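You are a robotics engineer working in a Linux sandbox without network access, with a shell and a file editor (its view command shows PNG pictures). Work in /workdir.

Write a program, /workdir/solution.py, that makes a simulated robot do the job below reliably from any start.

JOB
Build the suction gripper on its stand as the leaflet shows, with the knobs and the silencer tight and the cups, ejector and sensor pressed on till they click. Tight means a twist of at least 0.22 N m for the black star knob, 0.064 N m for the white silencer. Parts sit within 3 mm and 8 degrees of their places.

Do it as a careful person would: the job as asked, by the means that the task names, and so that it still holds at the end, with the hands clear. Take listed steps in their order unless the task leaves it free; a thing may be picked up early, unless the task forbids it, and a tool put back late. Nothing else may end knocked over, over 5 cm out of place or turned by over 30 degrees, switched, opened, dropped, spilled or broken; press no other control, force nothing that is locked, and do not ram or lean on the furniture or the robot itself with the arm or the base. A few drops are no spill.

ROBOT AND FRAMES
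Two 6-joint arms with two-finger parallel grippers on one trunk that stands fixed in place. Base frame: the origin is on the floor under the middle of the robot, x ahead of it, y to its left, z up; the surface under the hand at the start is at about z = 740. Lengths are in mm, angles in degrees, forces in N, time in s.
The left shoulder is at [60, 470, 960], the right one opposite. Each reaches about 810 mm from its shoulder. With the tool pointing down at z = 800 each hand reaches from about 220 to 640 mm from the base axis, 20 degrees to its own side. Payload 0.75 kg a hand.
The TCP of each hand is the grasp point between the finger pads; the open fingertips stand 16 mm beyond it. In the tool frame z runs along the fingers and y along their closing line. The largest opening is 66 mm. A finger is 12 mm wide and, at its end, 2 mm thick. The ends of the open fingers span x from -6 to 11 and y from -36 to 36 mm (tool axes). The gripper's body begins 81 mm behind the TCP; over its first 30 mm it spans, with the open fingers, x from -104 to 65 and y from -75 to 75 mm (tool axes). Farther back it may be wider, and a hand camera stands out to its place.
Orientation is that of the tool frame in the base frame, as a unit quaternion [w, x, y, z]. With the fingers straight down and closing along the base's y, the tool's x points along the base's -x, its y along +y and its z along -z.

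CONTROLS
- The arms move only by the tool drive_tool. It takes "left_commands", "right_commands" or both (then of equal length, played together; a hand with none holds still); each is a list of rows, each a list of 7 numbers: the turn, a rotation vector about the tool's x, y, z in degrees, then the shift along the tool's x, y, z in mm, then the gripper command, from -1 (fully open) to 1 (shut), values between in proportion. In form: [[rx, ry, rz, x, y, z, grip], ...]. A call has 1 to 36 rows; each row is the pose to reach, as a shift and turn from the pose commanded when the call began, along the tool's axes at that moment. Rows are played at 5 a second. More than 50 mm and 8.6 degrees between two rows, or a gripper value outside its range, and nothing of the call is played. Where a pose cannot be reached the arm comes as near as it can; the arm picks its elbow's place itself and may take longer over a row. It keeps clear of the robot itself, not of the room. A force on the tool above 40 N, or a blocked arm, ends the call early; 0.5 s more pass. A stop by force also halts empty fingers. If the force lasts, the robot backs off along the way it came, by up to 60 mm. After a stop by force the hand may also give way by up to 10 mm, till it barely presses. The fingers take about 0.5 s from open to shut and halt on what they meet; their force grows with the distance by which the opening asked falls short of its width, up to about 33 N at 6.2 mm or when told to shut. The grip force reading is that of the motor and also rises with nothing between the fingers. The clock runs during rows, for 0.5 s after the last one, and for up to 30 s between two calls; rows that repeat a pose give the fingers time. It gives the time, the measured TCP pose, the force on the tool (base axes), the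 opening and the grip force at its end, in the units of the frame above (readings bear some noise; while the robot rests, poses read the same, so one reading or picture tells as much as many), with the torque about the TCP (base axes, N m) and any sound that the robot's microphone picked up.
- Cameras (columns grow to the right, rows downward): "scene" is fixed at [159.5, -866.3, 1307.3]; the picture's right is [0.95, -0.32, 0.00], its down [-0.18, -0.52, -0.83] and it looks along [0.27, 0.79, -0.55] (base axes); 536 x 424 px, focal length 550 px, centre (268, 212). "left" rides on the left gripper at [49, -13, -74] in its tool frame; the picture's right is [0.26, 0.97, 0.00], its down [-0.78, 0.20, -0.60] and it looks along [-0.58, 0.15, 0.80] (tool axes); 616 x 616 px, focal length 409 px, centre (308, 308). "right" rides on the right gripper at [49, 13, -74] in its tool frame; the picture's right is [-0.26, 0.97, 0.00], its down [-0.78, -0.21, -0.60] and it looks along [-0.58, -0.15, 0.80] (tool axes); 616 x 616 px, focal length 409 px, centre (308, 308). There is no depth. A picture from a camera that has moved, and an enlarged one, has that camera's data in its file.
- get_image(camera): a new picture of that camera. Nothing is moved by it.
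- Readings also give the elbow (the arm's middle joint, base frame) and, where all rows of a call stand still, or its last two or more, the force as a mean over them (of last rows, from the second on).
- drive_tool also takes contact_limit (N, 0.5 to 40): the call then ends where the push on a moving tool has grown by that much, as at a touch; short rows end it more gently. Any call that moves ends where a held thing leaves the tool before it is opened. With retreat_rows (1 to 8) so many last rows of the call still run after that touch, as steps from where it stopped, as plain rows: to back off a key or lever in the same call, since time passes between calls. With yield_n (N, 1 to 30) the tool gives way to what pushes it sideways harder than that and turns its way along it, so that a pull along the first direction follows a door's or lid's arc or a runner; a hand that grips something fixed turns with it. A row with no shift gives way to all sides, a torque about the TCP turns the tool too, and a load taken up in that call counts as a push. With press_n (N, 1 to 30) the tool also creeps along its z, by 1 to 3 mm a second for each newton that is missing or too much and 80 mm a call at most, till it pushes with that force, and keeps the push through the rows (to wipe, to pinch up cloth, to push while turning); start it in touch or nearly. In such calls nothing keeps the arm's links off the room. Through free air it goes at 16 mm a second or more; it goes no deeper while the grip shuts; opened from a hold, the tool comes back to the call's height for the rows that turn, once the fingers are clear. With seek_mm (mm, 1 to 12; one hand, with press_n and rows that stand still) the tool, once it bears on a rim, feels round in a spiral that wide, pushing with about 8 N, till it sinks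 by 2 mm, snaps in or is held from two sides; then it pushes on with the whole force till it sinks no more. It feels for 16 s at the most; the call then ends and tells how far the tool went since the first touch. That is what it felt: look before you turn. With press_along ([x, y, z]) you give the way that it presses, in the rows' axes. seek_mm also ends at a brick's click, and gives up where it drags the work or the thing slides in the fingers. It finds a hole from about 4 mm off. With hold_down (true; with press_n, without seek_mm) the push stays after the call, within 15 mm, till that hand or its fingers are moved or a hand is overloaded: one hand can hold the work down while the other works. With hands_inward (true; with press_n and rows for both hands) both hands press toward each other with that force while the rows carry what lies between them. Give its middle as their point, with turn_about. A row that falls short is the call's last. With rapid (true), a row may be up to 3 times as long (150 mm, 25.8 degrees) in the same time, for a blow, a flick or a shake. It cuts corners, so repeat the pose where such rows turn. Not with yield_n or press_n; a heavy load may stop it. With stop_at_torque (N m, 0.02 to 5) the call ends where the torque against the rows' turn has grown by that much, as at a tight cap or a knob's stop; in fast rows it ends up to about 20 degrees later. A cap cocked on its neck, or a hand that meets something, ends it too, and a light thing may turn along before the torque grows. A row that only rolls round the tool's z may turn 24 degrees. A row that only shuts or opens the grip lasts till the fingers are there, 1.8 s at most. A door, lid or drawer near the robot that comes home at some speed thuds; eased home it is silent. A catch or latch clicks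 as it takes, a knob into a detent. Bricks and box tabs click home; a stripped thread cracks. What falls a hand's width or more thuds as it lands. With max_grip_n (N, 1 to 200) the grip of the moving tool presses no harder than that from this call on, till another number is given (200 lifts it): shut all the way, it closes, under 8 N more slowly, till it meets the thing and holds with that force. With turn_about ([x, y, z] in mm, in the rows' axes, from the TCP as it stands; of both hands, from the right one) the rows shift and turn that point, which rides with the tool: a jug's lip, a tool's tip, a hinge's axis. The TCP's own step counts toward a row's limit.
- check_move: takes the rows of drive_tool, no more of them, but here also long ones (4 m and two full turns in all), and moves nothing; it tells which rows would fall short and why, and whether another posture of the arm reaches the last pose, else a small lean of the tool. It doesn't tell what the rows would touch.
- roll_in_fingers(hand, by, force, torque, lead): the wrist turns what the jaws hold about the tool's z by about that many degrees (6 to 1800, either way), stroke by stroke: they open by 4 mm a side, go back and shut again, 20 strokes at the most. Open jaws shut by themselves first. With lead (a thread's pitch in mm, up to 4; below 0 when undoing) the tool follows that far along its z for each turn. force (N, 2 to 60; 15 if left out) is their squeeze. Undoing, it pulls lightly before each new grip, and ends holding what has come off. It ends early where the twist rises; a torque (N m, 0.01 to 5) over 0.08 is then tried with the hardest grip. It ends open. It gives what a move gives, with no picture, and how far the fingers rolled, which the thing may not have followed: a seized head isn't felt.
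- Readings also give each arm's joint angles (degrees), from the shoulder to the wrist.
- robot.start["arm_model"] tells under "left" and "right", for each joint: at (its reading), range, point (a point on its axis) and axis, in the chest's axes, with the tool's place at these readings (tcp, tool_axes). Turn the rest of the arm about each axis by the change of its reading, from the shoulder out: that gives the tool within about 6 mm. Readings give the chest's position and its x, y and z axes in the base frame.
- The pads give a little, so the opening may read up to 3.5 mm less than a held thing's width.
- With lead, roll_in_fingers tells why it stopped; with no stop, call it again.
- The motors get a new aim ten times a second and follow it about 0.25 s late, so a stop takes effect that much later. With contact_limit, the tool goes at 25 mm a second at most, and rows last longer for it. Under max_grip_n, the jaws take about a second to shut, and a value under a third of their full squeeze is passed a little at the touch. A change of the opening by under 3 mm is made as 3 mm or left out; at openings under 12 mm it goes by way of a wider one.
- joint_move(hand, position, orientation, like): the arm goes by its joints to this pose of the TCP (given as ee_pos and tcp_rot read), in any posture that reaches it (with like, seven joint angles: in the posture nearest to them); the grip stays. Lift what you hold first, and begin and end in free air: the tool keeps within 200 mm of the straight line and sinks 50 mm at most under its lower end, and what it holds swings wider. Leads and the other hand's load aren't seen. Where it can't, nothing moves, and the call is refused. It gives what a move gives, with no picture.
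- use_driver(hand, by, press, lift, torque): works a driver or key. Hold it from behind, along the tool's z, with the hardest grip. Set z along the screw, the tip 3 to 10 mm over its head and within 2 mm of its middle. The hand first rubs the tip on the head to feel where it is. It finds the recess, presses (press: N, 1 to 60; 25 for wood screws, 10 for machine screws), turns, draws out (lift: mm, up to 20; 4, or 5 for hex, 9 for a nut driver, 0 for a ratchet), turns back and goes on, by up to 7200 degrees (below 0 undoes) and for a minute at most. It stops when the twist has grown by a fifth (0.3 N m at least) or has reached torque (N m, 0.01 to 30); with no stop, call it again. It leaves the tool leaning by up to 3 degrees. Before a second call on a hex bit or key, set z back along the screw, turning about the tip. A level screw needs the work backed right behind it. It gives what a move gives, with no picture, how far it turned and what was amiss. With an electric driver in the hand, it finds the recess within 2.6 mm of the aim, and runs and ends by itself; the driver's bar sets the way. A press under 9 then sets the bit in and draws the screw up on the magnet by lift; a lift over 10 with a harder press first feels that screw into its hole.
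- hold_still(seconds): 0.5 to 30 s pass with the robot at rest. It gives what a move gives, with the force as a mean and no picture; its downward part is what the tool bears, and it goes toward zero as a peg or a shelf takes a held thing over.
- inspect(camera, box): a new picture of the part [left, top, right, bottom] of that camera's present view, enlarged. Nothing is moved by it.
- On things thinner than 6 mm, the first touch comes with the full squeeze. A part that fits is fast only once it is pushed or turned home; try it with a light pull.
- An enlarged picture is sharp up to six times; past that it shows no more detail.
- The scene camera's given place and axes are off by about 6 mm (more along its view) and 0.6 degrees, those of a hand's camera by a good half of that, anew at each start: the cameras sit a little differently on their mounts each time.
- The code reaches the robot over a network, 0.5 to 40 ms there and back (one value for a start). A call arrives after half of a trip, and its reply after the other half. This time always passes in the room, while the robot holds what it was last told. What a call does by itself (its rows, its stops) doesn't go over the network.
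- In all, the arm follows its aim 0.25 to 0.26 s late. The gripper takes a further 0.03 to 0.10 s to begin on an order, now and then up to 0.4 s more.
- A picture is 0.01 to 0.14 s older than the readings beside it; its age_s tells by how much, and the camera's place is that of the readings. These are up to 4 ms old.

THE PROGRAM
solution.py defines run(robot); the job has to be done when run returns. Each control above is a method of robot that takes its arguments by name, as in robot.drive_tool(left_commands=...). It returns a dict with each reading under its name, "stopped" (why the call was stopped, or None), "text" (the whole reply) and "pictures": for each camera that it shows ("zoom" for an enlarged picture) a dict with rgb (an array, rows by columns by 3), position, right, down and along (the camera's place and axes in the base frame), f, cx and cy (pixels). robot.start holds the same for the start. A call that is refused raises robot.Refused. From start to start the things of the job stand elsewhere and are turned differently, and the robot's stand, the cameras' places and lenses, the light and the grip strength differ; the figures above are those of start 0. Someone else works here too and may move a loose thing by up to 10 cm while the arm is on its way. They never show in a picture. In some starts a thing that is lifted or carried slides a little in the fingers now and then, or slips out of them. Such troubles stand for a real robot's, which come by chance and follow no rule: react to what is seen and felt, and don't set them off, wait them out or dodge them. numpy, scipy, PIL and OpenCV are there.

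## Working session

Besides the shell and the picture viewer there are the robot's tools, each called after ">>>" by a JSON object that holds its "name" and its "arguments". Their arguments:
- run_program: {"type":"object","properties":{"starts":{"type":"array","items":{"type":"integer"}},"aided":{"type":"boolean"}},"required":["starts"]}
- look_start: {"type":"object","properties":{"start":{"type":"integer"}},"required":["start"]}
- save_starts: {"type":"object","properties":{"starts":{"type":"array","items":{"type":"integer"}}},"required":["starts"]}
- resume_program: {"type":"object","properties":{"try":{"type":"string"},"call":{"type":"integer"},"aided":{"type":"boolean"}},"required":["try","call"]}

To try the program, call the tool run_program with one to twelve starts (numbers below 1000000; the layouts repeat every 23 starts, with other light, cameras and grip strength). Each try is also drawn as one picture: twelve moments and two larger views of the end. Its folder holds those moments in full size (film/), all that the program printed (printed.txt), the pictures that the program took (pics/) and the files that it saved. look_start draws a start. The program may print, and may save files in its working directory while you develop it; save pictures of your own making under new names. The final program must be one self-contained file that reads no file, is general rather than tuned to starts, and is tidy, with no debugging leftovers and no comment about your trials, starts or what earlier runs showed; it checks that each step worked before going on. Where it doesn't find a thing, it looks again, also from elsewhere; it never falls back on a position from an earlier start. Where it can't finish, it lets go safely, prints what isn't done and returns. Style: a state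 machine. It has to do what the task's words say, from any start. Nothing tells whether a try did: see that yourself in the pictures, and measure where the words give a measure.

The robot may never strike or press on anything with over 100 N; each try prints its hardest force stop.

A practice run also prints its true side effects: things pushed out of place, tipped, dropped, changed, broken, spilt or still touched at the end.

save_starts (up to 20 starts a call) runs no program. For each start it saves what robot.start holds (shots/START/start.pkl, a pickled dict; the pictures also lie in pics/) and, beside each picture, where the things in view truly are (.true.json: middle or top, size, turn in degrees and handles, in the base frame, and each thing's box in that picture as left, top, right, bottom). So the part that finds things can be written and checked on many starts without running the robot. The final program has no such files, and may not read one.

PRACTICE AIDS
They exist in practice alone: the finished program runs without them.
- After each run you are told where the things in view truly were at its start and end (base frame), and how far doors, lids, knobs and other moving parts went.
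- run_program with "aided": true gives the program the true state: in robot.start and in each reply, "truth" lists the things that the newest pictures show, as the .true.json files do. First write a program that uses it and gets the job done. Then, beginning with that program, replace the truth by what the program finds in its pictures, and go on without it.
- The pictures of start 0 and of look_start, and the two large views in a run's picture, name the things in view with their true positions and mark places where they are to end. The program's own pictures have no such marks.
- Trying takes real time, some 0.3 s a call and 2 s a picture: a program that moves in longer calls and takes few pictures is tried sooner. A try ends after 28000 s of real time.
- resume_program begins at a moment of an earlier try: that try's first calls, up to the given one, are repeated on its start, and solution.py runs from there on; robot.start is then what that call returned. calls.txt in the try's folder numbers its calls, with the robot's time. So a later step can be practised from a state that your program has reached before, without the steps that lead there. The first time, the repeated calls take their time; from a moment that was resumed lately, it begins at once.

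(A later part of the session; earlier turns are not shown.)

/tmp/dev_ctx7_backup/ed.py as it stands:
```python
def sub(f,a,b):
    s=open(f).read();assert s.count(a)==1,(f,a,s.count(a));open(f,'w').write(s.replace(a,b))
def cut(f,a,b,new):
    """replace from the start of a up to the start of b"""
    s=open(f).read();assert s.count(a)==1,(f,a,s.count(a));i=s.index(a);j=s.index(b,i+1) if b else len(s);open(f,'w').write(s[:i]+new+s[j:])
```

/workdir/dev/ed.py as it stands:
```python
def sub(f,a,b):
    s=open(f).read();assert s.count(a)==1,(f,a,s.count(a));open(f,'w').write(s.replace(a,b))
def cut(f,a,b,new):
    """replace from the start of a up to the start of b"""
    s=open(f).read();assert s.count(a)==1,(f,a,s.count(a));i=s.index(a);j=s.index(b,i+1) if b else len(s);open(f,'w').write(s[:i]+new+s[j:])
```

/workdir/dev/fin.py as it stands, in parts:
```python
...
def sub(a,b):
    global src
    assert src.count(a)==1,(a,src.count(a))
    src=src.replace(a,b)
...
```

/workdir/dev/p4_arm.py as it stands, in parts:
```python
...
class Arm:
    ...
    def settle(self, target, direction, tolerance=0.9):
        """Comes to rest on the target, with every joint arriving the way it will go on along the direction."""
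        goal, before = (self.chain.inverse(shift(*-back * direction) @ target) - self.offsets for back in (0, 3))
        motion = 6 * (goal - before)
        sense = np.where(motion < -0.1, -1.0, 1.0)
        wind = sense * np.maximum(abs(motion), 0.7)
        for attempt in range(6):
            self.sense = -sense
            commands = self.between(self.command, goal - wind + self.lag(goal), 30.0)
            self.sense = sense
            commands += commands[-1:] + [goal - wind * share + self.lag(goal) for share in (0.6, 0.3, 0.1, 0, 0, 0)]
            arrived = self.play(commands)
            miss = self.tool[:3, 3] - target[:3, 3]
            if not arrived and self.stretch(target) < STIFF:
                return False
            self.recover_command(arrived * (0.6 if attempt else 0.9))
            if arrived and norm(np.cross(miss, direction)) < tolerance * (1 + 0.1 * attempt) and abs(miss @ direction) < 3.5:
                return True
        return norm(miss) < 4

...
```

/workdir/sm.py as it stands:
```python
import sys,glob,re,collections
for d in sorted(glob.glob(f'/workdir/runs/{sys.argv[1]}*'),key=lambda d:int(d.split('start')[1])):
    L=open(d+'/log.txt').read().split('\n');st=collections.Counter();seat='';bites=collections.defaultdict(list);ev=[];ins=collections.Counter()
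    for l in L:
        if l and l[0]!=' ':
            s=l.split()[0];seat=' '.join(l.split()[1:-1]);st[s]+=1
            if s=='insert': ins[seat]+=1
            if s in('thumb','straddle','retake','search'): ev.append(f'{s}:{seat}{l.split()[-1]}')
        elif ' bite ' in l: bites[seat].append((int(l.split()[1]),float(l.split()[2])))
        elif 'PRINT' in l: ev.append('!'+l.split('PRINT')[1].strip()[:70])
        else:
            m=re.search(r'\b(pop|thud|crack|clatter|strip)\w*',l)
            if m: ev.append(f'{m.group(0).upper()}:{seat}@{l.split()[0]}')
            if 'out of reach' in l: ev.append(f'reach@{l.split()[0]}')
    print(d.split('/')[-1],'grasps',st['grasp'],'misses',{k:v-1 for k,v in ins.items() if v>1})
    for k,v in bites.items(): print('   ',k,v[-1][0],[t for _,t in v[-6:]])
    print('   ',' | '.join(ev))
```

>>> {"name": "run_program", "arguments": {"starts": [57,21,40,49,26,59,60,61,62,63,64,65], "aided": true}}

```text
start 57: the program ran to its end; ended at 1813 s after 898 calls; force stops 0; side effects: none; picture: runs/051_start57/film.png
truly, at the start (base frame, mm): green spring middle [496.0, 4.0, 751.0], turned -93.0 degrees; red cross arm middle [393.0, 444.0, 769.0], turned 160.0 degrees; red cross arm middle [410.0, -142.0, 769.0], turned 95.0 degrees; green spring middle [469.0, 328.0, 751.0], turned 158.0 degrees; green spring middle [502.0, 148.0, 751.0], turned 3.0 degrees; brass collar middle [538.0, 311.0, 746.0], turned 92.0 degrees; brass collar middle [678.0, 285.0, 746.0], turned 52.0 degrees; green spring middle [403.0, -337.0, 751.0], turned 142.0 degrees; brass collar middle [455.0, -208.0, 746.0], turned -84.0 degrees; blue suction cup middle [527.0, 588.0, 754.0], turned 100.0 degrees; blue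 suction cup middle [285.0, 379.0, 754.0], turned 14.0 degrees; black star knob middle [487.0, 222.0, 753.0], turned -138.0 degrees; blue suction cup middle [261.0, -180.0, 754.0], turned 74.0 degrees; grey vacuum ejector middle [522.0, 439.0, 751.0], turned -16.0 degrees; black star knob middle [519.0, 89.0, 753.0], turned -17.0 degrees; white silencer middle [330.0, -355.0, 749.0], turned -165.0 degrees
truly, at the end (base frame, mm): green spring middle [415.0, 20.0, 813.0], turned -169.0 degrees; red cross arm middle [350.0, 241.0, 819.0], turned 90.0 degrees; red cross arm middle [350.0, 21.0, 819.0], turned 89.0 degrees; green spring middle [285.0, 241.0, 813.0], turned -10.0 degrees; brass collar middle [416.0, 20.0, 830.0], turned 98.0 degrees; brass collar middle [284.0, 241.0, 830.0], turned -132.0 degrees; blue suction cup middle [416.0, 241.0, 851.0], turned 39.0 degrees; blue suction cup middle [284.0, 241.0, 851.0], turned -17.0 degrees; black star knob middle [350.0, 241.0, 815.0], turned -145.0 degrees; blue suction cup middle [284.0, 21.0, 851.0], turned 75.0 degrees; blue suction cup middle [416.0, 20.0, 851.0], turned -13.0 degrees; grey vacuum ejector middle [350.0, 159.0, 808.0], turned 90.0 degrees; black star knob middle [350.0, 21.0, 815.0], turned -71.0 degrees; white silencer middle [350.0, 159.0, 833.0], turned -55.0 degrees; part sensor middle [350.0, 85.0, 812.0], turned -26.0 degrees
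The suction gripper is built.
done 898 19 cpu 131 MB 355

start 21: the program ran to its end; ended at 1985 s after 1008 calls; force stops 1, the hardest at 41 N; side effects: none; picture: runs/051_start21/film.png
truly, at the start (base frame, mm): green spring middle [513.0, -83.0, 751.0], turned -138.0 degrees; red cross arm middle [344.0, 253.0, 769.0], turned 90.0 degrees; red cross arm middle [312.0, -166.0, 769.0], turned -89.0 degrees; green spring middle [536.0, 79.0, 751.0], turned 163.0 degrees; green spring middle [220.0, -296.0, 751.0], turned 111.0 degrees; brass collar middle [542.0, 254.0, 746.0], turned -170.0 degrees; brass collar middle [485.0, 160.0, 746.0], turned 91.0 degrees; brass collar middle [493.0, -136.0, 746.0], turned 30.0 degrees; green spring middle [280.0, -229.0, 751.0], turned -159.0 degrees; brass collar middle [489.0, -221.0, 746.0], turned 92.0 degrees; blue suction cup middle [393.0, 330.0, 754.0], turned 122.0 degrees; blue suction cup middle [319.0, 376.0, 754.0], turned -35.0 degrees; black star knob middle [494.0, 327.0, 753.0], turned -133.0 degrees; blue suction cup middle [556.0, -182.0, 754.0], turned 40.0 degrees; blue suction cup middle [449.0, -204.0, 754.0], turned -177.0 degrees; grey vacuum ejector middle [485.0, -2.0, 751.0], turned 86.0 degrees
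truly, at the end (base frame, mm): red cross arm middle [349.0, 140.0, 819.0], turned 91.0 degrees; green spring middle [416.0, 140.0, 813.0], turned 147.0 degrees; brass collar middle [415.0, 141.0, 830.0], turned 115.0 degrees; blue suction cup middle [415.0, 141.0, 851.0], turned 90.0 degrees; blue suction cup middle [283.0, 139.0, 851.0], turned -80.0 degrees; black star knob middle [349.0, 139.0, 815.0], turned 171.0 degrees; blue suction cup middle [417.0, -80.0, 851.0], turned 55.0 degrees; grey vacuum ejector middle [350.0, 57.0, 808.0], turned 91.0 degrees; white silencer middle [350.0, 57.0, 833.0], turned 55.0 degrees
second right collar, grasp: the part is not where it was
The suction gripper is built.
done 1008 19 cpu 139 MB 355

start 40: the program ran to its end; ended at 2130 s after 1089 calls; force stops 0; side effects: none; picture: runs/051_start40/film.png
truly, at the start (base frame, mm): green spring middle [587.0, -103.0, 751.0], turned 141.0 degrees; red cross arm middle [412.0, 228.0, 769.0], turned -99.0 degrees; red cross arm middle [654.0, -219.0, 769.0], turned -15.0 degrees; green spring middle [573.0, 132.0, 751.0], turned 23.0 degrees; green spring middle [502.0, -354.0, 751.0], turned 59.0 degrees; brass collar middle [629.0, 75.0, 746.0], turned -79.0 degrees; brass collar middle [413.0, 169.0, 746.0], turned -31.0 degrees; brass collar middle [312.0, -120.0, 746.0], turned 26.0 degrees; green spring middle [284.0, -437.0, 751.0], turned -102.0 degrees; brass collar middle [535.0, -377.0, 746.0], turned -94.0 degrees; blue suction cup middle [371.0, 331.0, 754.0], turned 67.0 degrees; blue suction cup middle [726.0, 295.0, 754.0], turned 139.0 degrees; black star knob middle [577.0, 243.0, 753.0], turned -104.0 degrees; blue suction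 cup middle [407.0, -385.0, 754.0], turned -39.0 degrees; blue suction cup middle [330.0, -403.0, 754.0], turned 49.0 degrees; grey vacuum ejector middle [567.0, 395.0, 751.0], turned -36.0 degrees
truly, at the end (base frame, mm): green spring middle [382.0, 91.0, 813.0], turned -159.0 degrees; red cross arm middle [448.0, 91.0, 819.0], turned -90.0 degrees; red cross arm middle [451.0, -129.0, 819.0], turned 90.0 degrees; green spring middle [515.0, 91.0, 813.0], turned 57.0 degrees; green spring middle [517.0, -128.0, 813.0], turned 89.0 degrees; brass collar middle [514.0, 92.0, 830.0], turned 9.0 degrees; brass collar middle [517.0, -128.0, 830.0], turned 40.0 degrees; green spring middle [385.0, -129.0, 813.0], turned -70.0 degrees; brass collar middle [385.0, -130.0, 830.0], turned -66.0 degrees; blue suction cup middle [514.0, 91.0, 851.0], turned -57.0 degrees; black star knob middle [449.0, 91.0, 815.0], turned -155.0 degrees; blue suction cup middle [517.0, -129.0, 851.0], turned -9.0 degrees; blue suction cup middle [385.0, -129.0, 851.0], turned 79.0 degrees; grey vacuum ejector middle [450.0, 9.0, 808.0], turned -90.0 degrees; black star knob middle [451.0, -129.0, 815.0], turned 23.0 degrees; white silencer middle [450.0, 9.0, 833.0], turned -97.0 degrees
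The suction gripper is built.
done 1089 19 cpu 146 MB 353

start 49: the program ran to its end; ended at 1710 s after 887 calls; force stops 0; side effects: none; picture: runs/051_start49/film.png
truly, at the start (base frame, mm): green spring middle [593.0, 228.0, 751.0], turned 89.0 degrees; red cross arm middle [592.0, 346.0, 769.0], turned 147.0 degrees; red cross arm middle [411.0, -525.0, 769.0], turned -152.0 degrees; green spring middle [258.0, 39.0, 751.0], turned 134.0 degrees; green spring middle [525.0, 46.0, 751.0], turned -28.0 degrees; brass collar middle [423.0, 355.0, 746.0], turned -88.0 degrees; brass collar middle [368.0, 349.0, 746.0], turned -175.0 degrees; brass collar middle [477.0, -311.0, 746.0], turned 81.0 degrees; green spring middle [263.0, -196.0, 751.0], turned 165.0 degrees; brass collar middle [250.0, -117.0, 746.0], turned 63.0 degrees; blue suction cup middle [581.0, -35.0, 754.0], turned -156.0 degrees; blue suction cup middle [484.0, 388.0, 754.0], turned -160.0 degrees; black star knob middle [577.0, 99.0, 753.0], turned -119.0 degrees; blue suction cup middle [515.0, -156.0, 754.0], turned 140.0 degrees; blue suction cup middle [318.0, -309.0, 754.0], turned -168.0 degrees; grey vacuum ejector middle [386.0, 230.0, 751.0], turned -83.0 degrees
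truly, at the end (base frame, mm): green spring middle [465.0, 90.0, 813.0], turned 71.0 degrees; red cross arm middle [399.0, 90.0, 819.0], turned 90.0 degrees; red cross arm middle [398.0, -131.0, 819.0], turned -90.0 degrees; green spring middle [464.0, -131.0, 813.0], turned 109.0 degrees; green spring middle [333.0, 90.0, 813.0], turned 102.0 degrees; brass collar middle [333.0, 90.0, 830.0], turned -111.0 degrees; brass collar middle [465.0, 89.0, 830.0], turned 155.0 degrees; brass collar middle [464.0, -131.0, 830.0], turned 111.0 degrees; green spring middle [332.0, -131.0, 813.0], turned 161.0 degrees; brass collar middle [332.0, -131.0, 830.0], turned 65.0 degrees; blue suction cup middle [333.0, 90.0, 851.0], turned -142.0 degrees; blue suction cup middle [465.0, 89.0, 851.0], turned 169.0 degrees; black star knob middle [399.0, 89.0, 815.0], turned -157.0 degrees; blue suction cup middle [332.0, -131.0, 851.0], turned 65.0 degrees; blue suction cup middle [464.0, -131.0, 851.0], turned -154.0 degrees; grey vacuum ejector middle [399.0, 7.0, 808.0], turned 90.0 degrees
The suction gripper is built.
done 887 19 cpu 115 MB 355

start 26: the program ran to its end; ended at 1963 s after 1035 calls; force stops 0; side effects: none; picture: runs/051_start26/film.png
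truly, at the start (base frame, mm): green spring middle [593.0, 228.0, 751.0], turned 89.0 degrees; red cross arm middle [592.0, 346.0, 769.0], turned 147.0 degrees; red cross arm middle [411.0, -525.0, 769.0], turned -152.0 degrees; green spring middle [258.0, 39.0, 751.0], turned 134.0 degrees; green spring middle [525.0, 46.0, 751.0], turned -28.0 degrees; brass collar middle [423.0, 355.0, 746.0], turned -88.0 degrees; brass collar middle [368.0, 349.0, 746.0], turned -175.0 degrees; brass collar middle [477.0, -311.0, 746.0], turned 81.0 degrees; green spring middle [263.0, -196.0, 751.0], turned 165.0 degrees; brass collar middle [250.0, -117.0, 746.0], turned 63.0 degrees; blue suction cup middle [581.0, -35.0, 754.0], turned -156.0 degrees; blue suction cup middle [484.0, 388.0, 754.0], turned -160.0 degrees; black star knob middle [577.0, 99.0, 753.0], turned -119.0 degrees; blue suction cup middle [515.0, -156.0, 754.0], turned 140.0 degrees; blue suction cup middle [318.0, -309.0, 754.0], turned -168.0 degrees; grey vacuum ejector middle [386.0, 230.0, 751.0], turned -83.0 degrees
truly, at the end (base frame, mm): green spring middle [464.0, 91.0, 813.0], turned 72.0 degrees; red cross arm middle [398.0, 90.0, 819.0], turned 90.0 degrees; red cross arm middle [400.0, -130.0, 819.0], turned -89.0 degrees; green spring middle [466.0, -129.0, 813.0], turned 115.0 degrees; green spring middle [333.0, 90.0, 813.0], turned 101.0 degrees; brass collar middle [465.0, 91.0, 830.0], turned 157.0 degrees; brass collar middle [466.0, -129.0, 830.0], turned 113.0 degrees; green spring middle [334.0, -131.0, 813.0], turned 153.0 degrees; brass collar middle [334.0, -131.0, 830.0], turned 70.0 degrees; blue suction cup middle [332.0, 90.0, 851.0], turned -141.0 degrees;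 blue suction cup middle [464.0, 91.0, 851.0], turned 164.0 degrees; black star knob middle [399.0, 90.0, 815.0], turned -157.0 degrees; blue suction cup middle [334.0, -131.0, 851.0], turned 46.0 degrees; blue suction cup middle [466.0, -129.0, 851.0], turned -136.0 degrees; grey vacuum ejector middle [399.0, 8.0, 808.0], turned 89.0 degrees; black star knob middle [400.0, -130.0, 815.0], turned 111.0 degrees
silencer, screw: the hand does not settle round the part
first right cup, grasp: the part is not where it was
The suction gripper is built.
done 1035 19 cpu 121 MB 355

start 59: the program ran to its end; ended at 1818 s after 912 calls; force stops 0; side effects: none; picture: runs/051_start59/film.png
truly, at the start (base frame, mm): green spring middle [555.0, -61.0, 751.0], turned 177.0 degrees; red cross arm middle [364.0, 299.0, 769.0], turned -83.0 degrees; red cross arm middle [346.0, -301.0, 769.0], turned -83.0 degrees; green spring middle [560.0, 162.0, 751.0], turned -12.0 degrees; green spring middle [623.0, 220.0, 751.0], turned 123.0 degrees; brass collar middle [532.0, 330.0, 746.0], turned -10.0 degrees; brass collar middle [401.0, 504.0, 746.0], turned -96.0 degrees; brass collar middle [653.0, -225.0, 746.0], turned 31.0 degrees; green spring middle [546.0, -105.0, 751.0], turned -16.0 degrees; brass collar middle [580.0, -195.0, 746.0], turned 64.0 degrees; blue suction cup middle [607.0, 355.0, 754.0], turned 32.0 degrees; blue suction cup middle [713.0, 347.0, 754.0], turned -66.0 degrees; black star knob middle [539.0, 68.0, 753.0], turned -69.0 degrees; blue suction cup middle [265.0, -169.0, 754.0], turned -162.0 degrees; blue suction cup middle [510.0, -249.0, 754.0], turned 146.0 degrees; grey vacuum ejector middle [465.0, 384.0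, 751.0], turned 143.0 degrees
truly, at the end (base frame, mm): red cross arm middle [401.0, 190.0, 819.0], turned -90.0 degrees; red cross arm middle [399.0, -30.0, 819.0], turned -90.0 degrees; green spring middle [467.0, 191.0, 813.0], turned -26.0 degrees; brass collar middle [466.0, 190.0, 830.0], turned -157.0 degrees; blue suction cup middle [335.0, 191.0, 851.0], turned 1.0 degrees; blue suction cup middle [467.0, 190.0, 851.0], turned -126.0 degrees; black star knob middle [400.0, 191.0, 815.0], turned -87.0 degrees; blue suction cup middle [465.0, -30.0, 851.0], turned 34.0 degrees; blue suction cup middle [333.0, -29.0, 851.0], turned -172.0 degrees; grey vacuum ejector middle [400.0, 109.0, 808.0], turned 90.0 degrees; black star knob middle [399.0, -29.0, 815.0], turned -149.0 degrees; white silencer middle [400.0, 109.0, 833.0], turned -48.0 degrees; part sensor middle [399.0, 35.0, 812.0], turned -15.0 degrees
The suction gripper is built.
done 912 19 cpu 122 MB 355

start 60: the program ran to its end; ended at 1781 s after 897 calls; force stops 0; side effects: none; picture: runs/051_start60/film.png
truly, at the start (base frame, mm): green spring middle [239.0, -9.0, 751.0], turned -171.0 degrees; red cross arm middle [431.0, 237.0, 769.0], turned -94.0 degrees; red cross arm middle [716.0, -372.0, 769.0], turned 159.0 degrees; green spring middle [296.0, 93.0, 751.0], turned -64.0 degrees; green spring middle [527.0, -89.0, 751.0], turned 57.0 degrees; brass collar middle [312.0, 321.0, 746.0], turned -9.0 degrees; brass collar middle [277.0, 278.0, 746.0], turned 32.0 degrees; brass collar middle [277.0, -118.0, 746.0], turned -62.0 degrees; green spring middle [562.0, -36.0, 751.0], turned 146.0 degrees; brass collar middle [382.0, -337.0, 746.0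], turned 157.0 degrees; blue suction cup middle [599.0, 122.0, 754.0], turned -103.0 degrees; blue suction cup middle [307.0, 415.0, 754.0], turned -27.0 degrees; black star knob middle [527.0, 28.0, 753.0], turned -173.0 degrees; blue suction cup middle [556.0, -280.0, 754.0], turned 143.0 degrees; blue suction cup middle [337.0, -257.0, 754.0], turned -90.0 degrees; grey vacuum ejector middle [492.0, 326.0, 751.0], turned 17.0 degrees
truly, at the end (base frame, mm): green spring middle [332.0, 92.0, 813.0], turned 142.0 degrees; red cross arm middle [398.0, 91.0, 819.0], turned -90.0 degrees; red cross arm middle [400.0, -130.0, 819.0], turned -90.0 degrees; green spring middle [464.0, 90.0, 813.0], turned -108.0 degrees; green spring middle [333.0, -129.0, 813.0], turned 23.0 degrees; brass collar middle [465.0, 91.0, 830.0], turned 34.0 degrees; brass collar middle [465.0, -130.0, 830.0], turned -24.0 degrees; green spring middle [465.0, -130.0, 813.0], turned 163.0 degrees; brass collar middle [334.0, -130.0, 830.0], turned -174.0 degrees; blue suction cup middle [464.0, 91.0, 851.0], turned -135.0 degrees; black star knob middle [399.0, -129.0, 815.0], turned 70.0 degrees; blue suction cup middle [334.0, -130.0, 851.0], turned 170.0 degrees; blue suction cup middle [466.0, -130.0, 851.0], turned -91.0 degrees; grey vacuum ejector middle [399.0, 9.0, 808.0], turned -91.0 degrees; white silencer middle [399.0, 9.0, 833.0], turned -69.0 degrees; part sensor middle [399.0, -65.0, 812.0], turned 30.0 degrees
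The suction gripper is built.
done 897 19 cpu 130 MB 352

start 61: the program ran to its end; ended at 1760 s after 899 calls; force stops 0; side effects: none; picture: runs/051_start61/film.png
truly, at the start (base frame, mm): green spring middle [467.0, 178.0, 751.0], turned -21.0 degrees; red cross arm middle [416.0, 286.0, 769.0], turned -92.0 degrees; red cross arm middle [338.0, -379.0, 769.0], turned -106.0 degrees; green spring middle [459.0, 455.0, 751.0], turned -15.0 degrees; green spring middle [517.0, 42.0, 751.0], turned 36.0 degrees; brass collar middle [297.0, 364.0, 746.0], turned 62.0 degrees; brass collar middle [454.0, -235.0, 746.0], turned 120.0 degrees; green spring middle [257.0, -281.0, 751.0], turned -111.0 degrees; brass collar middle [324.0, -308.0, 746.0], turned 3.0 degrees; blue suction cup middle [302.0, 229.0, 754.0], turned 70.0 degrees; blue suction cup middle [230.0, 424.0, 754.0], turned 98.0 degrees; black star knob middle [499.0, -8.0, 753.0], turned -129.0 degrees; blue suction cup middle [458.0, -123.0, 754.0], turned -8.0 degrees; blue suction cup middle [585.0, -341.0, 754.0], turned 33.0 degrees; grey vacuum ejector middle [478.0, 124.0, 751.0], turned 19.0 degrees; black star knob middle [233.0, 28.0, 753.0], turned -122.0 degrees
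truly, at the end (base frame, mm): green spring middle [416.0, 139.0, 813.0], turned 54.0 degrees; red cross arm middle [350.0, 140.0, 819.0], turned -90.0 degrees; red cross arm middle [349.0, -80.0, 819.0], turned -90.0 degrees; green spring middle [284.0, 140.0, 813.0], turned -79.0 degrees; green spring middle [283.0, -80.0, 813.0], turned 21.0 degrees; brass collar middle [414.0, -80.0, 830.0], turned 135.0 degrees; green spring middle [414.0, -80.0, 813.0], turned -109.0 degrees; blue suction cup middle [416.0, 139.0, 851.0], turned 101.0 degrees; blue suction cup middle [284.0, 140.0, 851.0], turned 38.0 degrees; black star knob middle [349.0, -80.0, 815.0], turned -147.0 degrees; blue suction cup middle [283.0, -79.0, 851.0], turned 55.0 degrees; blue suction cup middle [415.0, -80.0, 851.0], turned 65.0 degrees; grey vacuum ejector middle [349.0, 58.0, 808.0], turned 90.0 degrees; black star knob middle [350.0, 140.0, 815.0], turned -42.0 degrees; white silencer middle [349.0, 58.0, 833.0], turned 53.0 degrees; part sensor middle [349.0, -16.0, 812.0], turned 59.0 degrees
The suction gripper is built.
done 899 19 cpu 125 MB 354

start 62: the program ran to its end; ended at 1893 s after 977 calls; force stops 0; side effects: none; picture: runs/051_start62/film.png
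truly, at the start (base frame, mm): green spring middle [590.0, -88.0, 751.0], turned 103.0 degrees; red cross arm middle [336.0, 206.0, 769.0], turned -69.0 degrees; red cross arm middle [651.0, -375.0, 769.0], turned -111.0 degrees; green spring middle [626.0, 162.0, 751.0], turned -162.0 degrees; green spring middle [301.0, -294.0, 751.0], turned -69.0 degrees; brass collar middle [292.0, 332.0, 746.0], turned 10.0 degrees; brass collar middle [608.0, -44.0, 746.0], turned 122.0 degrees; green spring middle [570.0, -1.0, 751.0], turned 152.0 degrees; brass collar middle [525.0, -206.0, 746.0], turned 166.0 degrees; blue suction cup middle [475.0, 243.0, 754.0], turned -162.0 degrees; blue suction cup middle [364.0, 328.0, 754.0], turned -124.0 degrees; black star knob middle [553.0, 203.0, 753.0], turned -144.0 degrees; blue suction cup middle [624.0, -207.0, 754.0], turned -59.0 degrees; blue suction cup middle [532.0, -127.0, 754.0], turned -99.0 degrees; grey vacuum ejector middle [316.0, 451.0, 751.0], turned 29.0 degrees; white silencer middle [516.0, -266.0, 749.0], turned -75.0 degrees
truly, at the end (base frame, mm): red cross arm middle [399.0, 91.0, 819.0], turned -90.0 degrees; red cross arm middle [399.0, -129.0, 819.0], turned -91.0 degrees; green spring middle [465.0, 90.0, 813.0], turned 169.0 degrees; brass collar middle [465.0, 90.0, 830.0], turned -5.0 degrees; blue suction cup middle [333.0, 91.0, 851.0], turned 169.0 degrees; blue suction cup middle [465.0, 91.0, 851.0], turned -140.0 degrees; black star knob middle [399.0, 91.0, 815.0], turned 170.0 degrees; blue suction cup middle [465.0, -130.0, 851.0], turned -41.0 degrees; blue suction cup middle [333.0, -129.0, 851.0], turned 143.0 degrees; grey vacuum ejector middle [399.0, 9.0, 808.0],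 turned -89.0 degrees; black star knob middle [399.0, -129.0, 815.0], turned -119.0 degrees; white silencer middle [399.0, 9.0, 833.0], turned -26.0 degrees; part sensor middle [399.0, -65.0, 812.0], turned 165.0 degrees
The suction gripper is built.
done 977 19 cpu 134 MB 353

start 63: the program ran to its end; ended at 2083 s after 1052 calls; force stops 0; side effects: none; picture: runs/051_start63/film.png
truly, at the start (base frame, mm): green spring middle [587.0, -103.0, 751.0], turned 141.0 degrees; red cross arm middle [412.0, 228.0, 769.0], turned -99.0 degrees; red cross arm middle [654.0, -219.0, 769.0], turned -15.0 degrees; green spring middle [573.0, 132.0, 751.0], turned 23.0 degrees; green spring middle [502.0, -354.0, 751.0], turned 59.0 degrees; brass collar middle [629.0, 75.0, 746.0], turned -79.0 degrees; brass collar middle [413.0, 169.0, 746.0], turned -31.0 degrees; brass collar middle [312.0, -120.0, 746.0], turned 26.0 degrees; green spring middle [284.0, -437.0, 751.0], turned -102.0 degrees; brass collar middle [535.0, -377.0, 746.0], turned -94.0 degrees; blue suction cup middle [371.0, 331.0, 754.0], turned 67.0 degrees; blue suction cup middle [726.0, 295.0, 754.0], turned 139.0 degrees; black star knob middle [577.0, 243.0, 753.0], turned -104.0 degrees; blue suction cup middle [407.0, -385.0, 754.0], turned -39.0 degrees; blue suction cup middle [330.0, -403.0, 754.0], turned 49.0 degrees; grey vacuum ejector middle [567.0, 395.0, 751.0], turned -36.0 degrees
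truly, at the end (base frame, mm): red cross arm middle [451.0, 90.0, 819.0], turned -91.0 degrees; red cross arm middle [450.0, -130.0, 819.0], turned 90.0 degrees; green spring middle [517.0, 90.0, 813.0], turned 57.0 degrees; brass collar middle [517.0, 89.0, 830.0], turned 26.0 degrees; blue suction cup middle [385.0, 91.0, 851.0], turned 35.0 degrees; blue suction cup middle [517.0, 89.0, 851.0], turned -57.0 degrees; black star knob middle [451.0, 90.0, 815.0], turned -165.0 degrees; blue suction cup middle [516.0, -130.0, 851.0], turned -7.0 degrees; blue suction cup middle [384.0, -129.0, 851.0], turned 75.0 degrees; grey vacuum ejector middle [450.0, 8.0, 808.0], turned -91.0 degrees; black star knob middle [449.0, -130.0, 815.0], turned 21.0 degrees; white silencer middle [450.0, 8.0, 833.0], turned -78.0 degrees; part sensor middle [449.0, -66.0, 812.0], turned -13.0 degrees
silencer, screw: the hand does not settle round the part
  r = _umath_linalg.det(a, signature=signature)
first right spring, align: SVD did not converge
first right spring, align: SVD did not converge
first right spring, align: SVD did not converge
The suction gripper is built.
done 1052 19 cpu 144 MB 352

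start 64: the program ran to its end; ended at 1748 s after 891 calls; force stops 0; side effects: none; picture: runs/051_start64/film.png
truly, at the start (base frame, mm): red cross arm middle [372.0, 223.0, 769.0], turned -89.0 degrees; red cross arm middle [312.0, -245.0, 769.0], turned -116.0 degrees; green spring middle [540.0, 21.0, 751.0], turned -162.0 degrees; green spring middle [579.0, 102.0, 751.0], turned 16.0 degrees; brass collar middle [488.0, 246.0, 746.0], turned 123.0 degrees; brass collar middle [341.0, 419.0, 746.0], turned -66.0 degrees; brass collar middle [510.0, -126.0, 746.0], turned -81.0 degrees; blue suction cup middle [324.0, 289.0, 754.0], turned 56.0 degrees; blue suction cup middle [416.0, 300.0, 754.0], turned -131.0 degrees; black star knob middle [478.0, 305.0, 753.0], turned 31.0 degrees; blue suction cup middle [551.0, -430.0, 754.0], turned 155.0 degrees; blue suction cup middle [461.0, -382.0, 754.0], turned -130.0 degrees; grey vacuum ejector middle [527.0, 186.0, 751.0], turned 105.0 degrees; black star knob middle [526.0, -30.0, 753.0], turned -109.0 degrees; white silencer middle [518.0, -306.0, 749.0], turned -113.0 degrees; part sensor middle [312.0, -333.0, 749.0], turned -121.0 degrees
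truly, at the end (base frame, mm): red cross arm middle [400.0, 90.0, 819.0], turned -90.0 degrees; red cross arm middle [399.0, -130.0, 819.0], turned -90.0 degrees; green spring middle [465.0, 89.0, 813.0], turned -2.0 degrees; brass collar middle [466.0, 89.0, 830.0], turned 113.0 degrees; blue suction cup middle [466.0, 89.0, 851.0], turned 40.0 degrees; blue suction cup middle [334.0, 90.0, 851.0], turned -161.0 degrees; black star knob middle [400.0, 90.0, 815.0], turned -10.0 degrees; blue suction cup middle [465.0, -130.0, 851.0], turned -160.0 degrees; blue suction cup middle [333.0, -130.0, 851.0], turned -97.0 degrees; grey vacuum ejector middle [400.0, 8.0, 808.0], turned 90.0 degrees; black star knob middle [399.0, -130.0, 815.0], turned -121.0 degrees; white silencer middle [400.0, 8.0, 833.0], turned -87.0 degrees; part sensor middle [399.0, -66.0, 812.0], turned 55.0 degrees
The suction gripper is built.
done 891 19 cpu 117 MB 339

start 65: the program ran to its end; ended at 1881 s after 1004 calls; force stops 0; side effects: none; picture: runs/051_start65/film.png
truly, at the start (base frame, mm): green spring middle [569.0, 349.0, 751.0], turned 44.0 degrees; red cross arm middle [256.0, 558.0, 769.0], turned -174.0 degrees; red cross arm middle [451.0, -239.0, 769.0], turned -75.0 degrees; green spring middle [577.0, 534.0, 751.0], turned 36.0 degrees; green spring middle [559.0, -70.0, 751.0], turned -43.0 degrees; brass collar middle [560.0, 311.0, 746.0], turned 86.0 degrees; brass collar middle [552.0, 385.0, 746.0], turned 17.0 degrees; brass collar middle [509.0, 80.0, 746.0], turned 94.0 degrees; green spring middle [419.0, -36.0, 751.0], turned -99.0 degrees; brass collar middle [396.0, 79.0, 746.0], turned 174.0 degrees; blue suction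 cup middle [339.0, 524.0, 754.0], turned 6.0 degrees; blue suction cup middle [443.0, 606.0, 754.0], turned 145.0 degrees; black star knob middle [581.0, 161.0, 753.0], turned 83.0 degrees; blue suction cup middle [556.0, 220.0, 754.0], turned -58.0 degrees; blue suction cup middle [248.0, 124.0, 754.0], turned 62.0 degrees; grey vacuum ejector middle [429.0, 497.0, 751.0], turned 158.0 degrees
truly, at the end (base frame, mm): red cross arm middle [400.0, 390.0, 819.0], turned 90.0 degrees; red cross arm middle [399.0, 171.0, 819.0], turned 90.0 degrees; brass collar middle [465.0, 390.0, 830.0], turned 6.0 degrees; green spring middle [465.0, 390.0, 813.0], turned -88.0 degrees; blue suction cup middle [334.0, 391.0, 851.0], turned -16.0 degrees; blue suction cup middle [465.0, 170.0, 851.0], turned 114.0 degrees; black star knob middle [399.0, 391.0, 815.0], turned 78.0 degrees; blue suction cup middle [466.0, 390.0, 851.0], turned -43.0 degrees; blue suction cup middle [333.0, 171.0, 851.0], turned 45.0 degrees; grey vacuum ejector middle [399.0, 309.0, 808.0], turned -90.0 degrees; black star knob middle [399.0, 171.0, 815.0], turned 167.0 degrees; white silencer middle [399.0, 309.0, 833.0], turned -1.0 degrees; part sensor middle [399.0, 235.0, 812.0], turned -43.0 degrees; gripper beam middle [399.0, 281.0, 784.0], turned -90.0 degrees
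second left cup, insert: the part has skidded off its seat
The suction gripper is built.
done 1004 19 cpu 126 MB 352
```

```bash
cd /workdir; python3 sm.py 051 | grep -v "^    [a-z]" | sed 's/!The suction gripper is built. | !done.*//' ; python3 sm.py 051 | grep "^    [a-z]" | awk '{printf "%s; ", $0}' | sed 's/  */ /g; s/star knob//g; s/, / /g'; echo; grep -n "stopped" runs/051_*/log.txt | grep -v "torque" | sed 's/  */ /g; s/, /,/g' | cut -c1-230; grep -n -B14 "SVD" runs/051_start63/log.txt | sed 's/  */ /g; s/, /,/g' | cut -c1-170 | head -50
```

```text
051_start21 grasps 25 misses {}
051_start26 grasps 24 misses {'first left cup': 1}
    !silencer, screw: the hand does not settle round the part | retake:silencer@505 | POP:silencer@532 | straddle:silencer@538 | thumb:silencer@541 | retake:silencer@569 | POP:silencer@675 | retake:silencer@680 | !first right cup, grasp: the part is not where it was | 
051_start40 grasps 28 misses {'sensor': 1}
051_start49 grasps 23 misses {'first left cup': 1}
    
051_start57 grasps 25 misses {}
    
051_start59 grasps 26 misses {}
    
051_start60 grasps 25 misses {'ejector': 1}
051_start61 grasps 24 misses {}
051_start62 grasps 23 misses {'left cross arm': 1, 'right cross arm': 1, 'ejector': 1}
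    POP:silencer@537 | straddle:silencer@542 | thumb:silencer@545 | retake:silencer@575 | 
051_start63 grasps 29 misses {'left cross arm': 1}
051_start64 grasps 24 misses {}
    
051_start65 grasps 27 misses {'left cross arm': 1, 'second left cup': 1}
    !second left cup, insert: the part has skidded off its seat | thumb:second left cup@901 | 
 right  0 [0.19 0.15 0.17 0.23 0.41 0.49]; left  -18 [0.12 0.11 0.23 0.4 0.66 0.59]; silencer -36 [0.12 0.12 0.13 0.17 0.21 0.27]; thumb:ejector@501 | retake:silencer@571 | POP:silencer@602 | straddle:silencer@608 | thumb:silencer@612 | retake:silencer@640 | !second right collar grasp: the part is not where it was | !The suction gripper is built. | !done 1008 19 cpu 139 MB 355; right  -18 [0.08 0.18 0.17 0.35 0.62 0.54]; left  0 [0.11 0.13 0.14 0.15 0.41 0.58]; silencer -180 [0.17 0.23 0.19 0.28 0.27 0.29]; right  -18 [0.19 0.07 0.16 0.32 0.53 0.5]; left  0 [0.08 0.09 0.14 0.21 0.46 0.44]; silencer -180 [0.18 0.18 0.18 0.18 0.2 0.2]; retake:silencer@576 | !The suction gripper is built. | !done 1089 19 cpu 146 MB 353; right  -18 [0.1 0.16 0.22 0.36 0.6 0.58]; left  -18 [0.17 0.14 0.16 0.39 0.53 0.53]; silencer -54 [0.09 0.1 0.09 0.14 0.23 0.23]; left  -18 [0.17 0.15 0.23 0.39 0.58 0.59]; right  0 [0.14 0.1 0.06 0.18 0.41 0.6]; silencer -36 [0.07 0.16 0.09 0.09 0.25 0.31]; right  -18 [0.13 0.15 0.18 0.37 0.63 0.66]; left  0 [0.05 0.1 0.05 0.16 0.45 0.68]; silencer -18 [0.12 0.18 0.04 0.05 0.23 0.24]; left  0 [0.16 0.15 0.16 0.24 0.43 0.43]; right  -18 [0.09 0.09 0.14 0.3 0.45 0.55]; silencer -18 [0.14 0.14 0.1 0.14 0.26 0.27]; thumb:ejector@479 | !The suction gripper is built. | !done 897 19 cpu 130 MB 352; left  -18 [0.14 0.11 0.18 0.39 0.56 0.61]; right  -18 [0.08 0.09 0.17 0.37 0.69 0.62]; silencer -36 [0.09 0.08 0.12 0.18 0.2 0.24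]; thumb:ejector@476 | retake:silencer@533 | !The suction gripper is built. | !done 899 19 cpu 125 MB 354; right  -18 [0.11 0.11 0.19 0.38 0.49 0.68]; left  0 [0.08 0.2 0.18 0.25 0.42 0.69]; silencer -90 [0.13 0.18 0.19 0.14 0.24 0.39]; right  -18 [0.15 0.08 0.16 0.4 0.58 0.56]; left  -36 [0.08 0.17 0.42 0.36 0.46 0.54]; silencer -54 [0.09 0.13 0.04 0.12 0.21 0.24]; retake:silencer@563 | !silencer screw: the hand does not settle round the part | retake:silencer@581 | !first right spring align: SVD did not converge | !first right spring align: SVD did not converge | !first right spring align: SVD did not converge | !The suction gripper is built. | !done 1052 19 cpu 144 MB 352; left  -18 [0.15 0.1 0.15 0.37 0.6 0.55]; right  -18 [0.08 0.09 0.16 0.38 0.51 0.65]; silencer -36 [0.11 0.11 0.1 0.16 0.26 0.29]; left  -36 [0.11 0.22 0.51 0.36 0.41 0.5]; right  -36 [0.18 0.18 0.33 0.37 0.53 0.6]; silencer -54 [0.2 0.16 0.14 0.22 0.28 0.25]; 
runs/051_start21/log.txt:1171: 622 1241s drive l left_co=8 p[352.0,58.3,867.6] F[3.75,-4.8,39.18] M[-0.01,-0.04,-0.04] w0.0 g0.1 stopped in row 7 (left hand): the force on the tool passed its limit at 41 N (the readings are from a
1435- 722 1382s drive r right_c=2 max_gri=200 p[504.0,-352.5,758.5] F[-6.52,-2.15,2.68] M[0.0,-0.08,0.05] w12.2 g32.6 
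1436- closed 12.20 [-0.1 0.2 0.2 0.9 -0.4 1.2]
1437- 723 1384s drive r right_c=7 p[502.9,-352.5,786.1] F[2.72,1.17,-5.45] M[0.0,-0.08,-0.06] w12.2 g33.0 
1438-align first right spring @723
1439- 724 1390s drive r right_c=26 p[521.9,-129.9,884.7] F[0.48,0.19,3.1] M[-0.12,0.06,-0.09] w12.2 g33.5 
1440- 725 pic r
1441- load0 sup 0.71 n 35 err 0.42 sd [0.58,1.38,1.47,0.64,0.15,0.89]
1442- load sup 0.91 n 41 err 0.53 sd [0.7,2.18,1.92,0.88,0.27,2.26]
1443- in hand [ 0.2 -14.6 -0.1 1.3 -0.4 -3.8]
1444- stand sup 0.68 n 125 err 0.51 sd [0.2,0.21,0.09,0.15,0.23,0.3]
1445- drift [-0.2 -0.1 -0. -1.2 -1.1 1.8]
1446- base sup 0.98 n 213 err 0.21 sd [0.23,0.26,0.16,0.18,0.08,0.31]
1447- base [-0.1 -0. -0.2 -0.7 -0.4 -0.1]
1448- OFFSET [ 6.5 3. 64.6] [ 10.1 -10.3 -0. ]
1449: PRINT first right spring,align: SVD did not converge
1450-recover first right spring @725
1451- 726 1393s drive r right_c=8 p[516.5,-131.8,899.0] F[-2.96,-2.33,-3.33] M[0.01,-0.06,-0.05] w12.2 g33.2 
1452-align first right spring @726
1453- 727 1396s drive r right_c=16 p[520.8,-129.8,883.3] F[-0.53,0.17,2.66] M[0.01,0.07,-0.03] w11.4 g33.4 
1454- 728 pic r
1455- load sup 0.95 n 41 err 0.58 sd [0.59,1.16,1.47,0.75,0.18,1.11]
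1456- in hand [ 0.4 -14.4 -0.1 1.6 -0.3 -4. ]
1457- stand sup 0.72 n 131 err 0.55 sd [0.19,0.22,0.09,0.16,0.22,0.3]
1458- drift [-0.2 -0.1 0. -1.2 -1. 1.7]
1459- base sup 1.00 n 223 err 0.23 sd [0.24,0.26,0.15,0.18,0.08,0.31]
1460- base [-0.1 -0. -0.2 -0.7 -0.4 -0.1]
1461- OFFSET [ 5.2 2.8 63.4] [ 10. -10.4 0. ]
1462: PRINT first right spring,align: SVD did not converge
1463-recover first right spring @728
1464- 729 1399s drive r right_c=8 p[515.9,-132.6,898.1] F[-3.66,-2.62,-3.18] M[0.05,-0.03,-0.04] w11.4 g33.2 
1465-align first right spring @729
1466- 730 1403s drive r right_c=16 p[520.8,-129.6,885.0] F[0.28,0.63,2.84] M[-0.03,0.03,-0.11] w11.4 g33.2 
1467- 731 pic r
1468- load sup 0.95 n 42 err 0.52 sd [0.57,1.16,1.47,0.73,0.17,1.1]
1469- in hand [ 0.5 -14.3 -0. 1.5 -0.3 -4. ]
1470- stand sup 0.70 n 135 err 0.53 sd [0.2,0.2,0.08,0.15,0.22,0.29]
1471- drift [-0.2 -0.1 -0.1 -1.2 -0.9 1.6]
1472- base sup 0.98 n 215 err 0.22 sd [0.23,0.26,0.16,0.19,0.08,0.31]
1473- base [-0.1 -0.1 -0.2 -0.7 -0.4 -0.2]
1474- OFFSET [ 5.3 2.9 65.2] [ 9.9 -10.5 0. ]
1475: PRINT first right spring,align: SVD did not converge
```

```bash
cd /workdir; for r in 051_start40; do awk '/^grasp silencer/{f=1} f{print} /^choose/{if(f&&g) exit} /^screw sil/{g=1}' runs/$r/log.txt | grep "^[a-z]\|bite\|gripped\|let go\|heard\|PRINT\|move\b" | sed 's/  */ /g; s/, /,/g; s/ p\[.*heard/ heard/; s/np.float64//g' | cut -c1-110 | tr '\n' ';' ; echo; done; for r in 051_start21 051_start26 051_start62; do echo $r; grep -B5 "pop" runs/$r/log.txt | sed 's/  */ /g; s/, /,/g; s/ drive//' | cut -c1-150; done
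```

```text
grasp silencer @516; move left lean 90 w 18 [32.0,32.0] pad [ 2.5 0. 11.5] cost 14.07 seated False at [329.1 554.9 751.5];align silencer @524;set_down silencer @527;release silencer @530;check_spot silencer @533;approach silencer @534;grasp silencer @536; move left lean 52 w 18 [32.0,32.0] pad [ 2.5 0. 11.5] cost 10.16 seated False at [570.7 514.2 750.8];align silencer @542;set_down silencer @545;release silencer @548;check_spot silencer @551;approach silencer @552;grasp silencer @554; move left lean -8 w 18 [32.0,26.0] pad [0. 0. 6.5] cost 5.19 seated True at [410.1 411.7 757.5];align silencer @562;insert silencer @568;screw silencer @570; bite 1020 0.12 [ 3.6 0.1 28.7] -0.44;release silencer @572;verify silencer @575;retake silencer @576;screw silencer @580; let go [ 0.9 1.1 31. ]; gripped [ 0.2 -0.2 31. ]; bite 901 0.08 [ 1.1 0.6 27. ] -0.09; let go [ 2. -0.1 26.8]; gripped [ 1.2 0. 31.3]; bite 782 0.13 [ 2. 0.4 29.6] -0.21; let go [ 1.7 0.6 25.6]; gripped [ 0.4 -0.4 29.3]; bite 663 0.10 [ 1.1 0.4 26.9] -0.06; let go [ 2.2 -0.5 26.7]; gripped [ 1.2 -0.6 33.2]; bite 544 0.09 [ 1.5 0.5 27.5] -0.11; let go [ 2.5 -0.7 27.7]; gripped [ 1.9 0.3 34.8]; bite 425 0.11 [ 2.7 0. 28.8] -0.20; let go [ 4.1 0.2 33.8]; gripped [-1.6 -0.2 24.1]; bite 306 0.10 [-1.1 0.3 21.7] -0.28; let go [-0.8 -0.5 21.4]; gripped [-1.4 -0.4 26.5]; bite 187 0.10 [-0.7 0.4 25. ] -0.29; let go [-0.1 1.8 24. ]; gripped [-2.1 -0.5 25.3]; bite 126 0.12 [-2.2 0.3 24.7] -0.55; bite 108 0.04 [-2.4 0.1 24.7] -0.17; bite 90 0.08 [-2.2 0.4 24.5] -0.42; bite 72 0.11 [-2.1 0.5 24.3] -0.28; let go [-1.6 0.9 23. ]; gripped [-0.3 -0.7 30.6]; bite 54 0.08 [-0.7 -0.3 28. ] -0.33; bite 36 0.11 [-0.4 0.1 27.6] -0.18; bite 18 0.07 [-0.6 0.2 27.1] -0.20; let go [-0.6 0.7 26.2]; gripped [ 2.2 -0. 23.6]; bite 0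 0.02 [ 2.2 0.2 23.6] -0.14; let go [ 4.8 0.2 23.4]; gripped [-1. 0. 21.8]; bite -18 0.08 [-1.2 0.3 21.9] -0.53; let go [-1.4 0.9 21.6]; gripped [ 5.6 0.1 32. ]; bite -36 0.11 [ 5.7 0.2 31.9] -0.21; let go [ 5.5 0.3 30.3]; gripped [ 1.2 0.3 29. ]; bite -54 0.18 [ 2.4 0.1 28.9] -0.63; let go [ 3.2 0.3 29. ]; gripped [ 3.2 0.1 30.6]; bite -72 0.17 [ 3.3 0.2 30.4] -0.30; let go [ 2.2 1.1 30.5]; gripped [ 4.7 -0.1 26.8]; bite -90 0.18 [ 4.2 0.2 26.3] -0.40; let go [ 5.9 0.5 26.5]; gripped [ 4.9 0.3 29.2]; bite -108 0.18 [ 4.3 0.1 29.4] -0.23; let go [ 5.3 0.1 29.4]; gripped [ 2.2 0.2 27.8]; bite -126 0.18 [ 2.7 0.2 28. ] -0.57; let go [ 2.7 0.4 28.1]; gripped [ 4.2 0.2 29.1]; bite -144 0.18 [ 3.5 0.2 29. ] -0.33; let go [ 3.9 0.9 26.2]; gripped [ 3.7 -0.1 27.1]; bite -162 0.20 [ 2.3 0.3 27.2] -0.24; let go [ 3.3 0.3 27.4]; gripped [ 4. -0.1 28.8]; bite -180 0.20 [ 3.5 0.2 28.7] -0.61;release silencer @752;verify silencer @755;choose silencer @756;
051_start21
 599 1193s l left_co=4 p[348.6,58.7,844.6] F[4.85,-6.72,-2.52] M[0.08,0.07,0.01] w32.2 g0.0 
 settled miss [ 0.2 -0.3 -2. ]
 600 1194s l left_co=3 p[348.6,58.5,843.1] F[2.7,-4.5,1.7] M[0.09,0.05,-0.02] w32.2 g0.0 
 601 1196s l left_co=2 max_gri=4 p[347.6,60.3,843.1] F[-2.55,3.33,0.58] M[-0.07,-0.04,0.02] w17.8 g4.4 
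 gripped [ 1.7 -0.1 27. ]
 602 1199s l left_co=9 p[347.6,59.8,843.4] F[-1.3,0.9,1.9] M[-0.06,-0.06,0.11] w17.5 g3.9 heard: pop
051_start26
 529 1048s l left_co=1 p[403.0,16.8,846.5] F[7.87,-9.84,-1.0] M[-0.03,0.06,-0.09] w32.4 g0.1 
 regrip miss [ 0.6 0.6 -1. ]
 530 1049s l left_co=3 p[401.9,17.5,845.4] F[3.0,-4.9,0.9] M[0.04,0.1,0.03] w32.4 g0.0 
 531 1051s l left_co=2 max_gri=4 p[401.4,17.6,845.4] F[0.7,-0.94,0.51] M[-0.08,-0.08,0.04] w17.5 g3.4 
 gripped [ 1.9 -0.2 28.4]
 532 1053s l left_co=9 p[401.6,16.6,844.8] F[4.2,-8.0,3.0] M[0.03,-0.07,0.12] w17.5 g3.7 heard: pop
--
 672 1251s l left_co=4 p[404.8,14.6,849.2] F[5.24,-6.13,1.99] M[0.09,0.07,-0.05] w31.7 g0.0 
 settled miss [1.6 0.1 0.6]
 673 1252s l left_co=4 p[404.1,15.5,849.2] F[-6.24,8.1,-0.5] M[-0.07,-0.08,-0.03] w31.7 g0.0 
 settled miss [0.9 1. 0.6]
 674 1253s l left_co=3 p[403.3,16.6,845.2] F[2.4,-4.1,-1.2] M[-0.1,-0.1,-0.09] w31.7 g0.0 
 675 1254s l left_co=2 max_gri=200 p[401.9,15.4,844.8] F[6.7,-9.19,1.0] M[0.0,0.02,0.0] w16.6 g32.6 heard: pop
051_start62
 settled miss [-0.1 -0.4 -2.4]
 534 1054s l left_co=3 p[399.4,0.2,840.9] F[2.9,-3.3,1.7] M[0.07,0.07,-0.1] w32.6 g0.0 
 535 1056s l left_co=2 max_gri=4 p[398.0,1.8,838.0] F[0.28,-0.45,2.66] M[0.16,0.05,0.03] w17.4 g3.1 
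 gripped [ 1.2 -0.9 24.4]
 536 1058s l left_co=9 p[398.3,0.7,836.8] F[4.6,-8.5,1.8] M[-0.12,-0.09,0.08] w17.8 g3.5 
 537 1061s l left_co=9 p[399.0,0.4,835.8] F[-0.9,-0.4,1.3] M[-0.35,-0.11,0.19] w15.2 g2.5 heard: pop
```

```bash
cd /workdir; sed -n '/ 675 /,/ 680 /p' runs/051_start26/log.txt | grep -o "^ *[0-9]* [0-9]*s\|heard.*" | tr '\n' ' '; cd dev && python3 - <<'E'
from ed import *
sub('p4_arm.py','''        motion = 6 * (goal - before)
''','''        motion = 6 * (goal - before)
        if np.isnan(motion).any():
            return False
''')
E
python3 fin.py && cp ../solution.py final_v2.py
```

```text
  675 1254s heard: pop   676 1256s   677 1257s   678 1258s heard: snap   679 1260s 2100 lines
once: []
attrs never read: set()
unused in find_leaflet {'row'}
```

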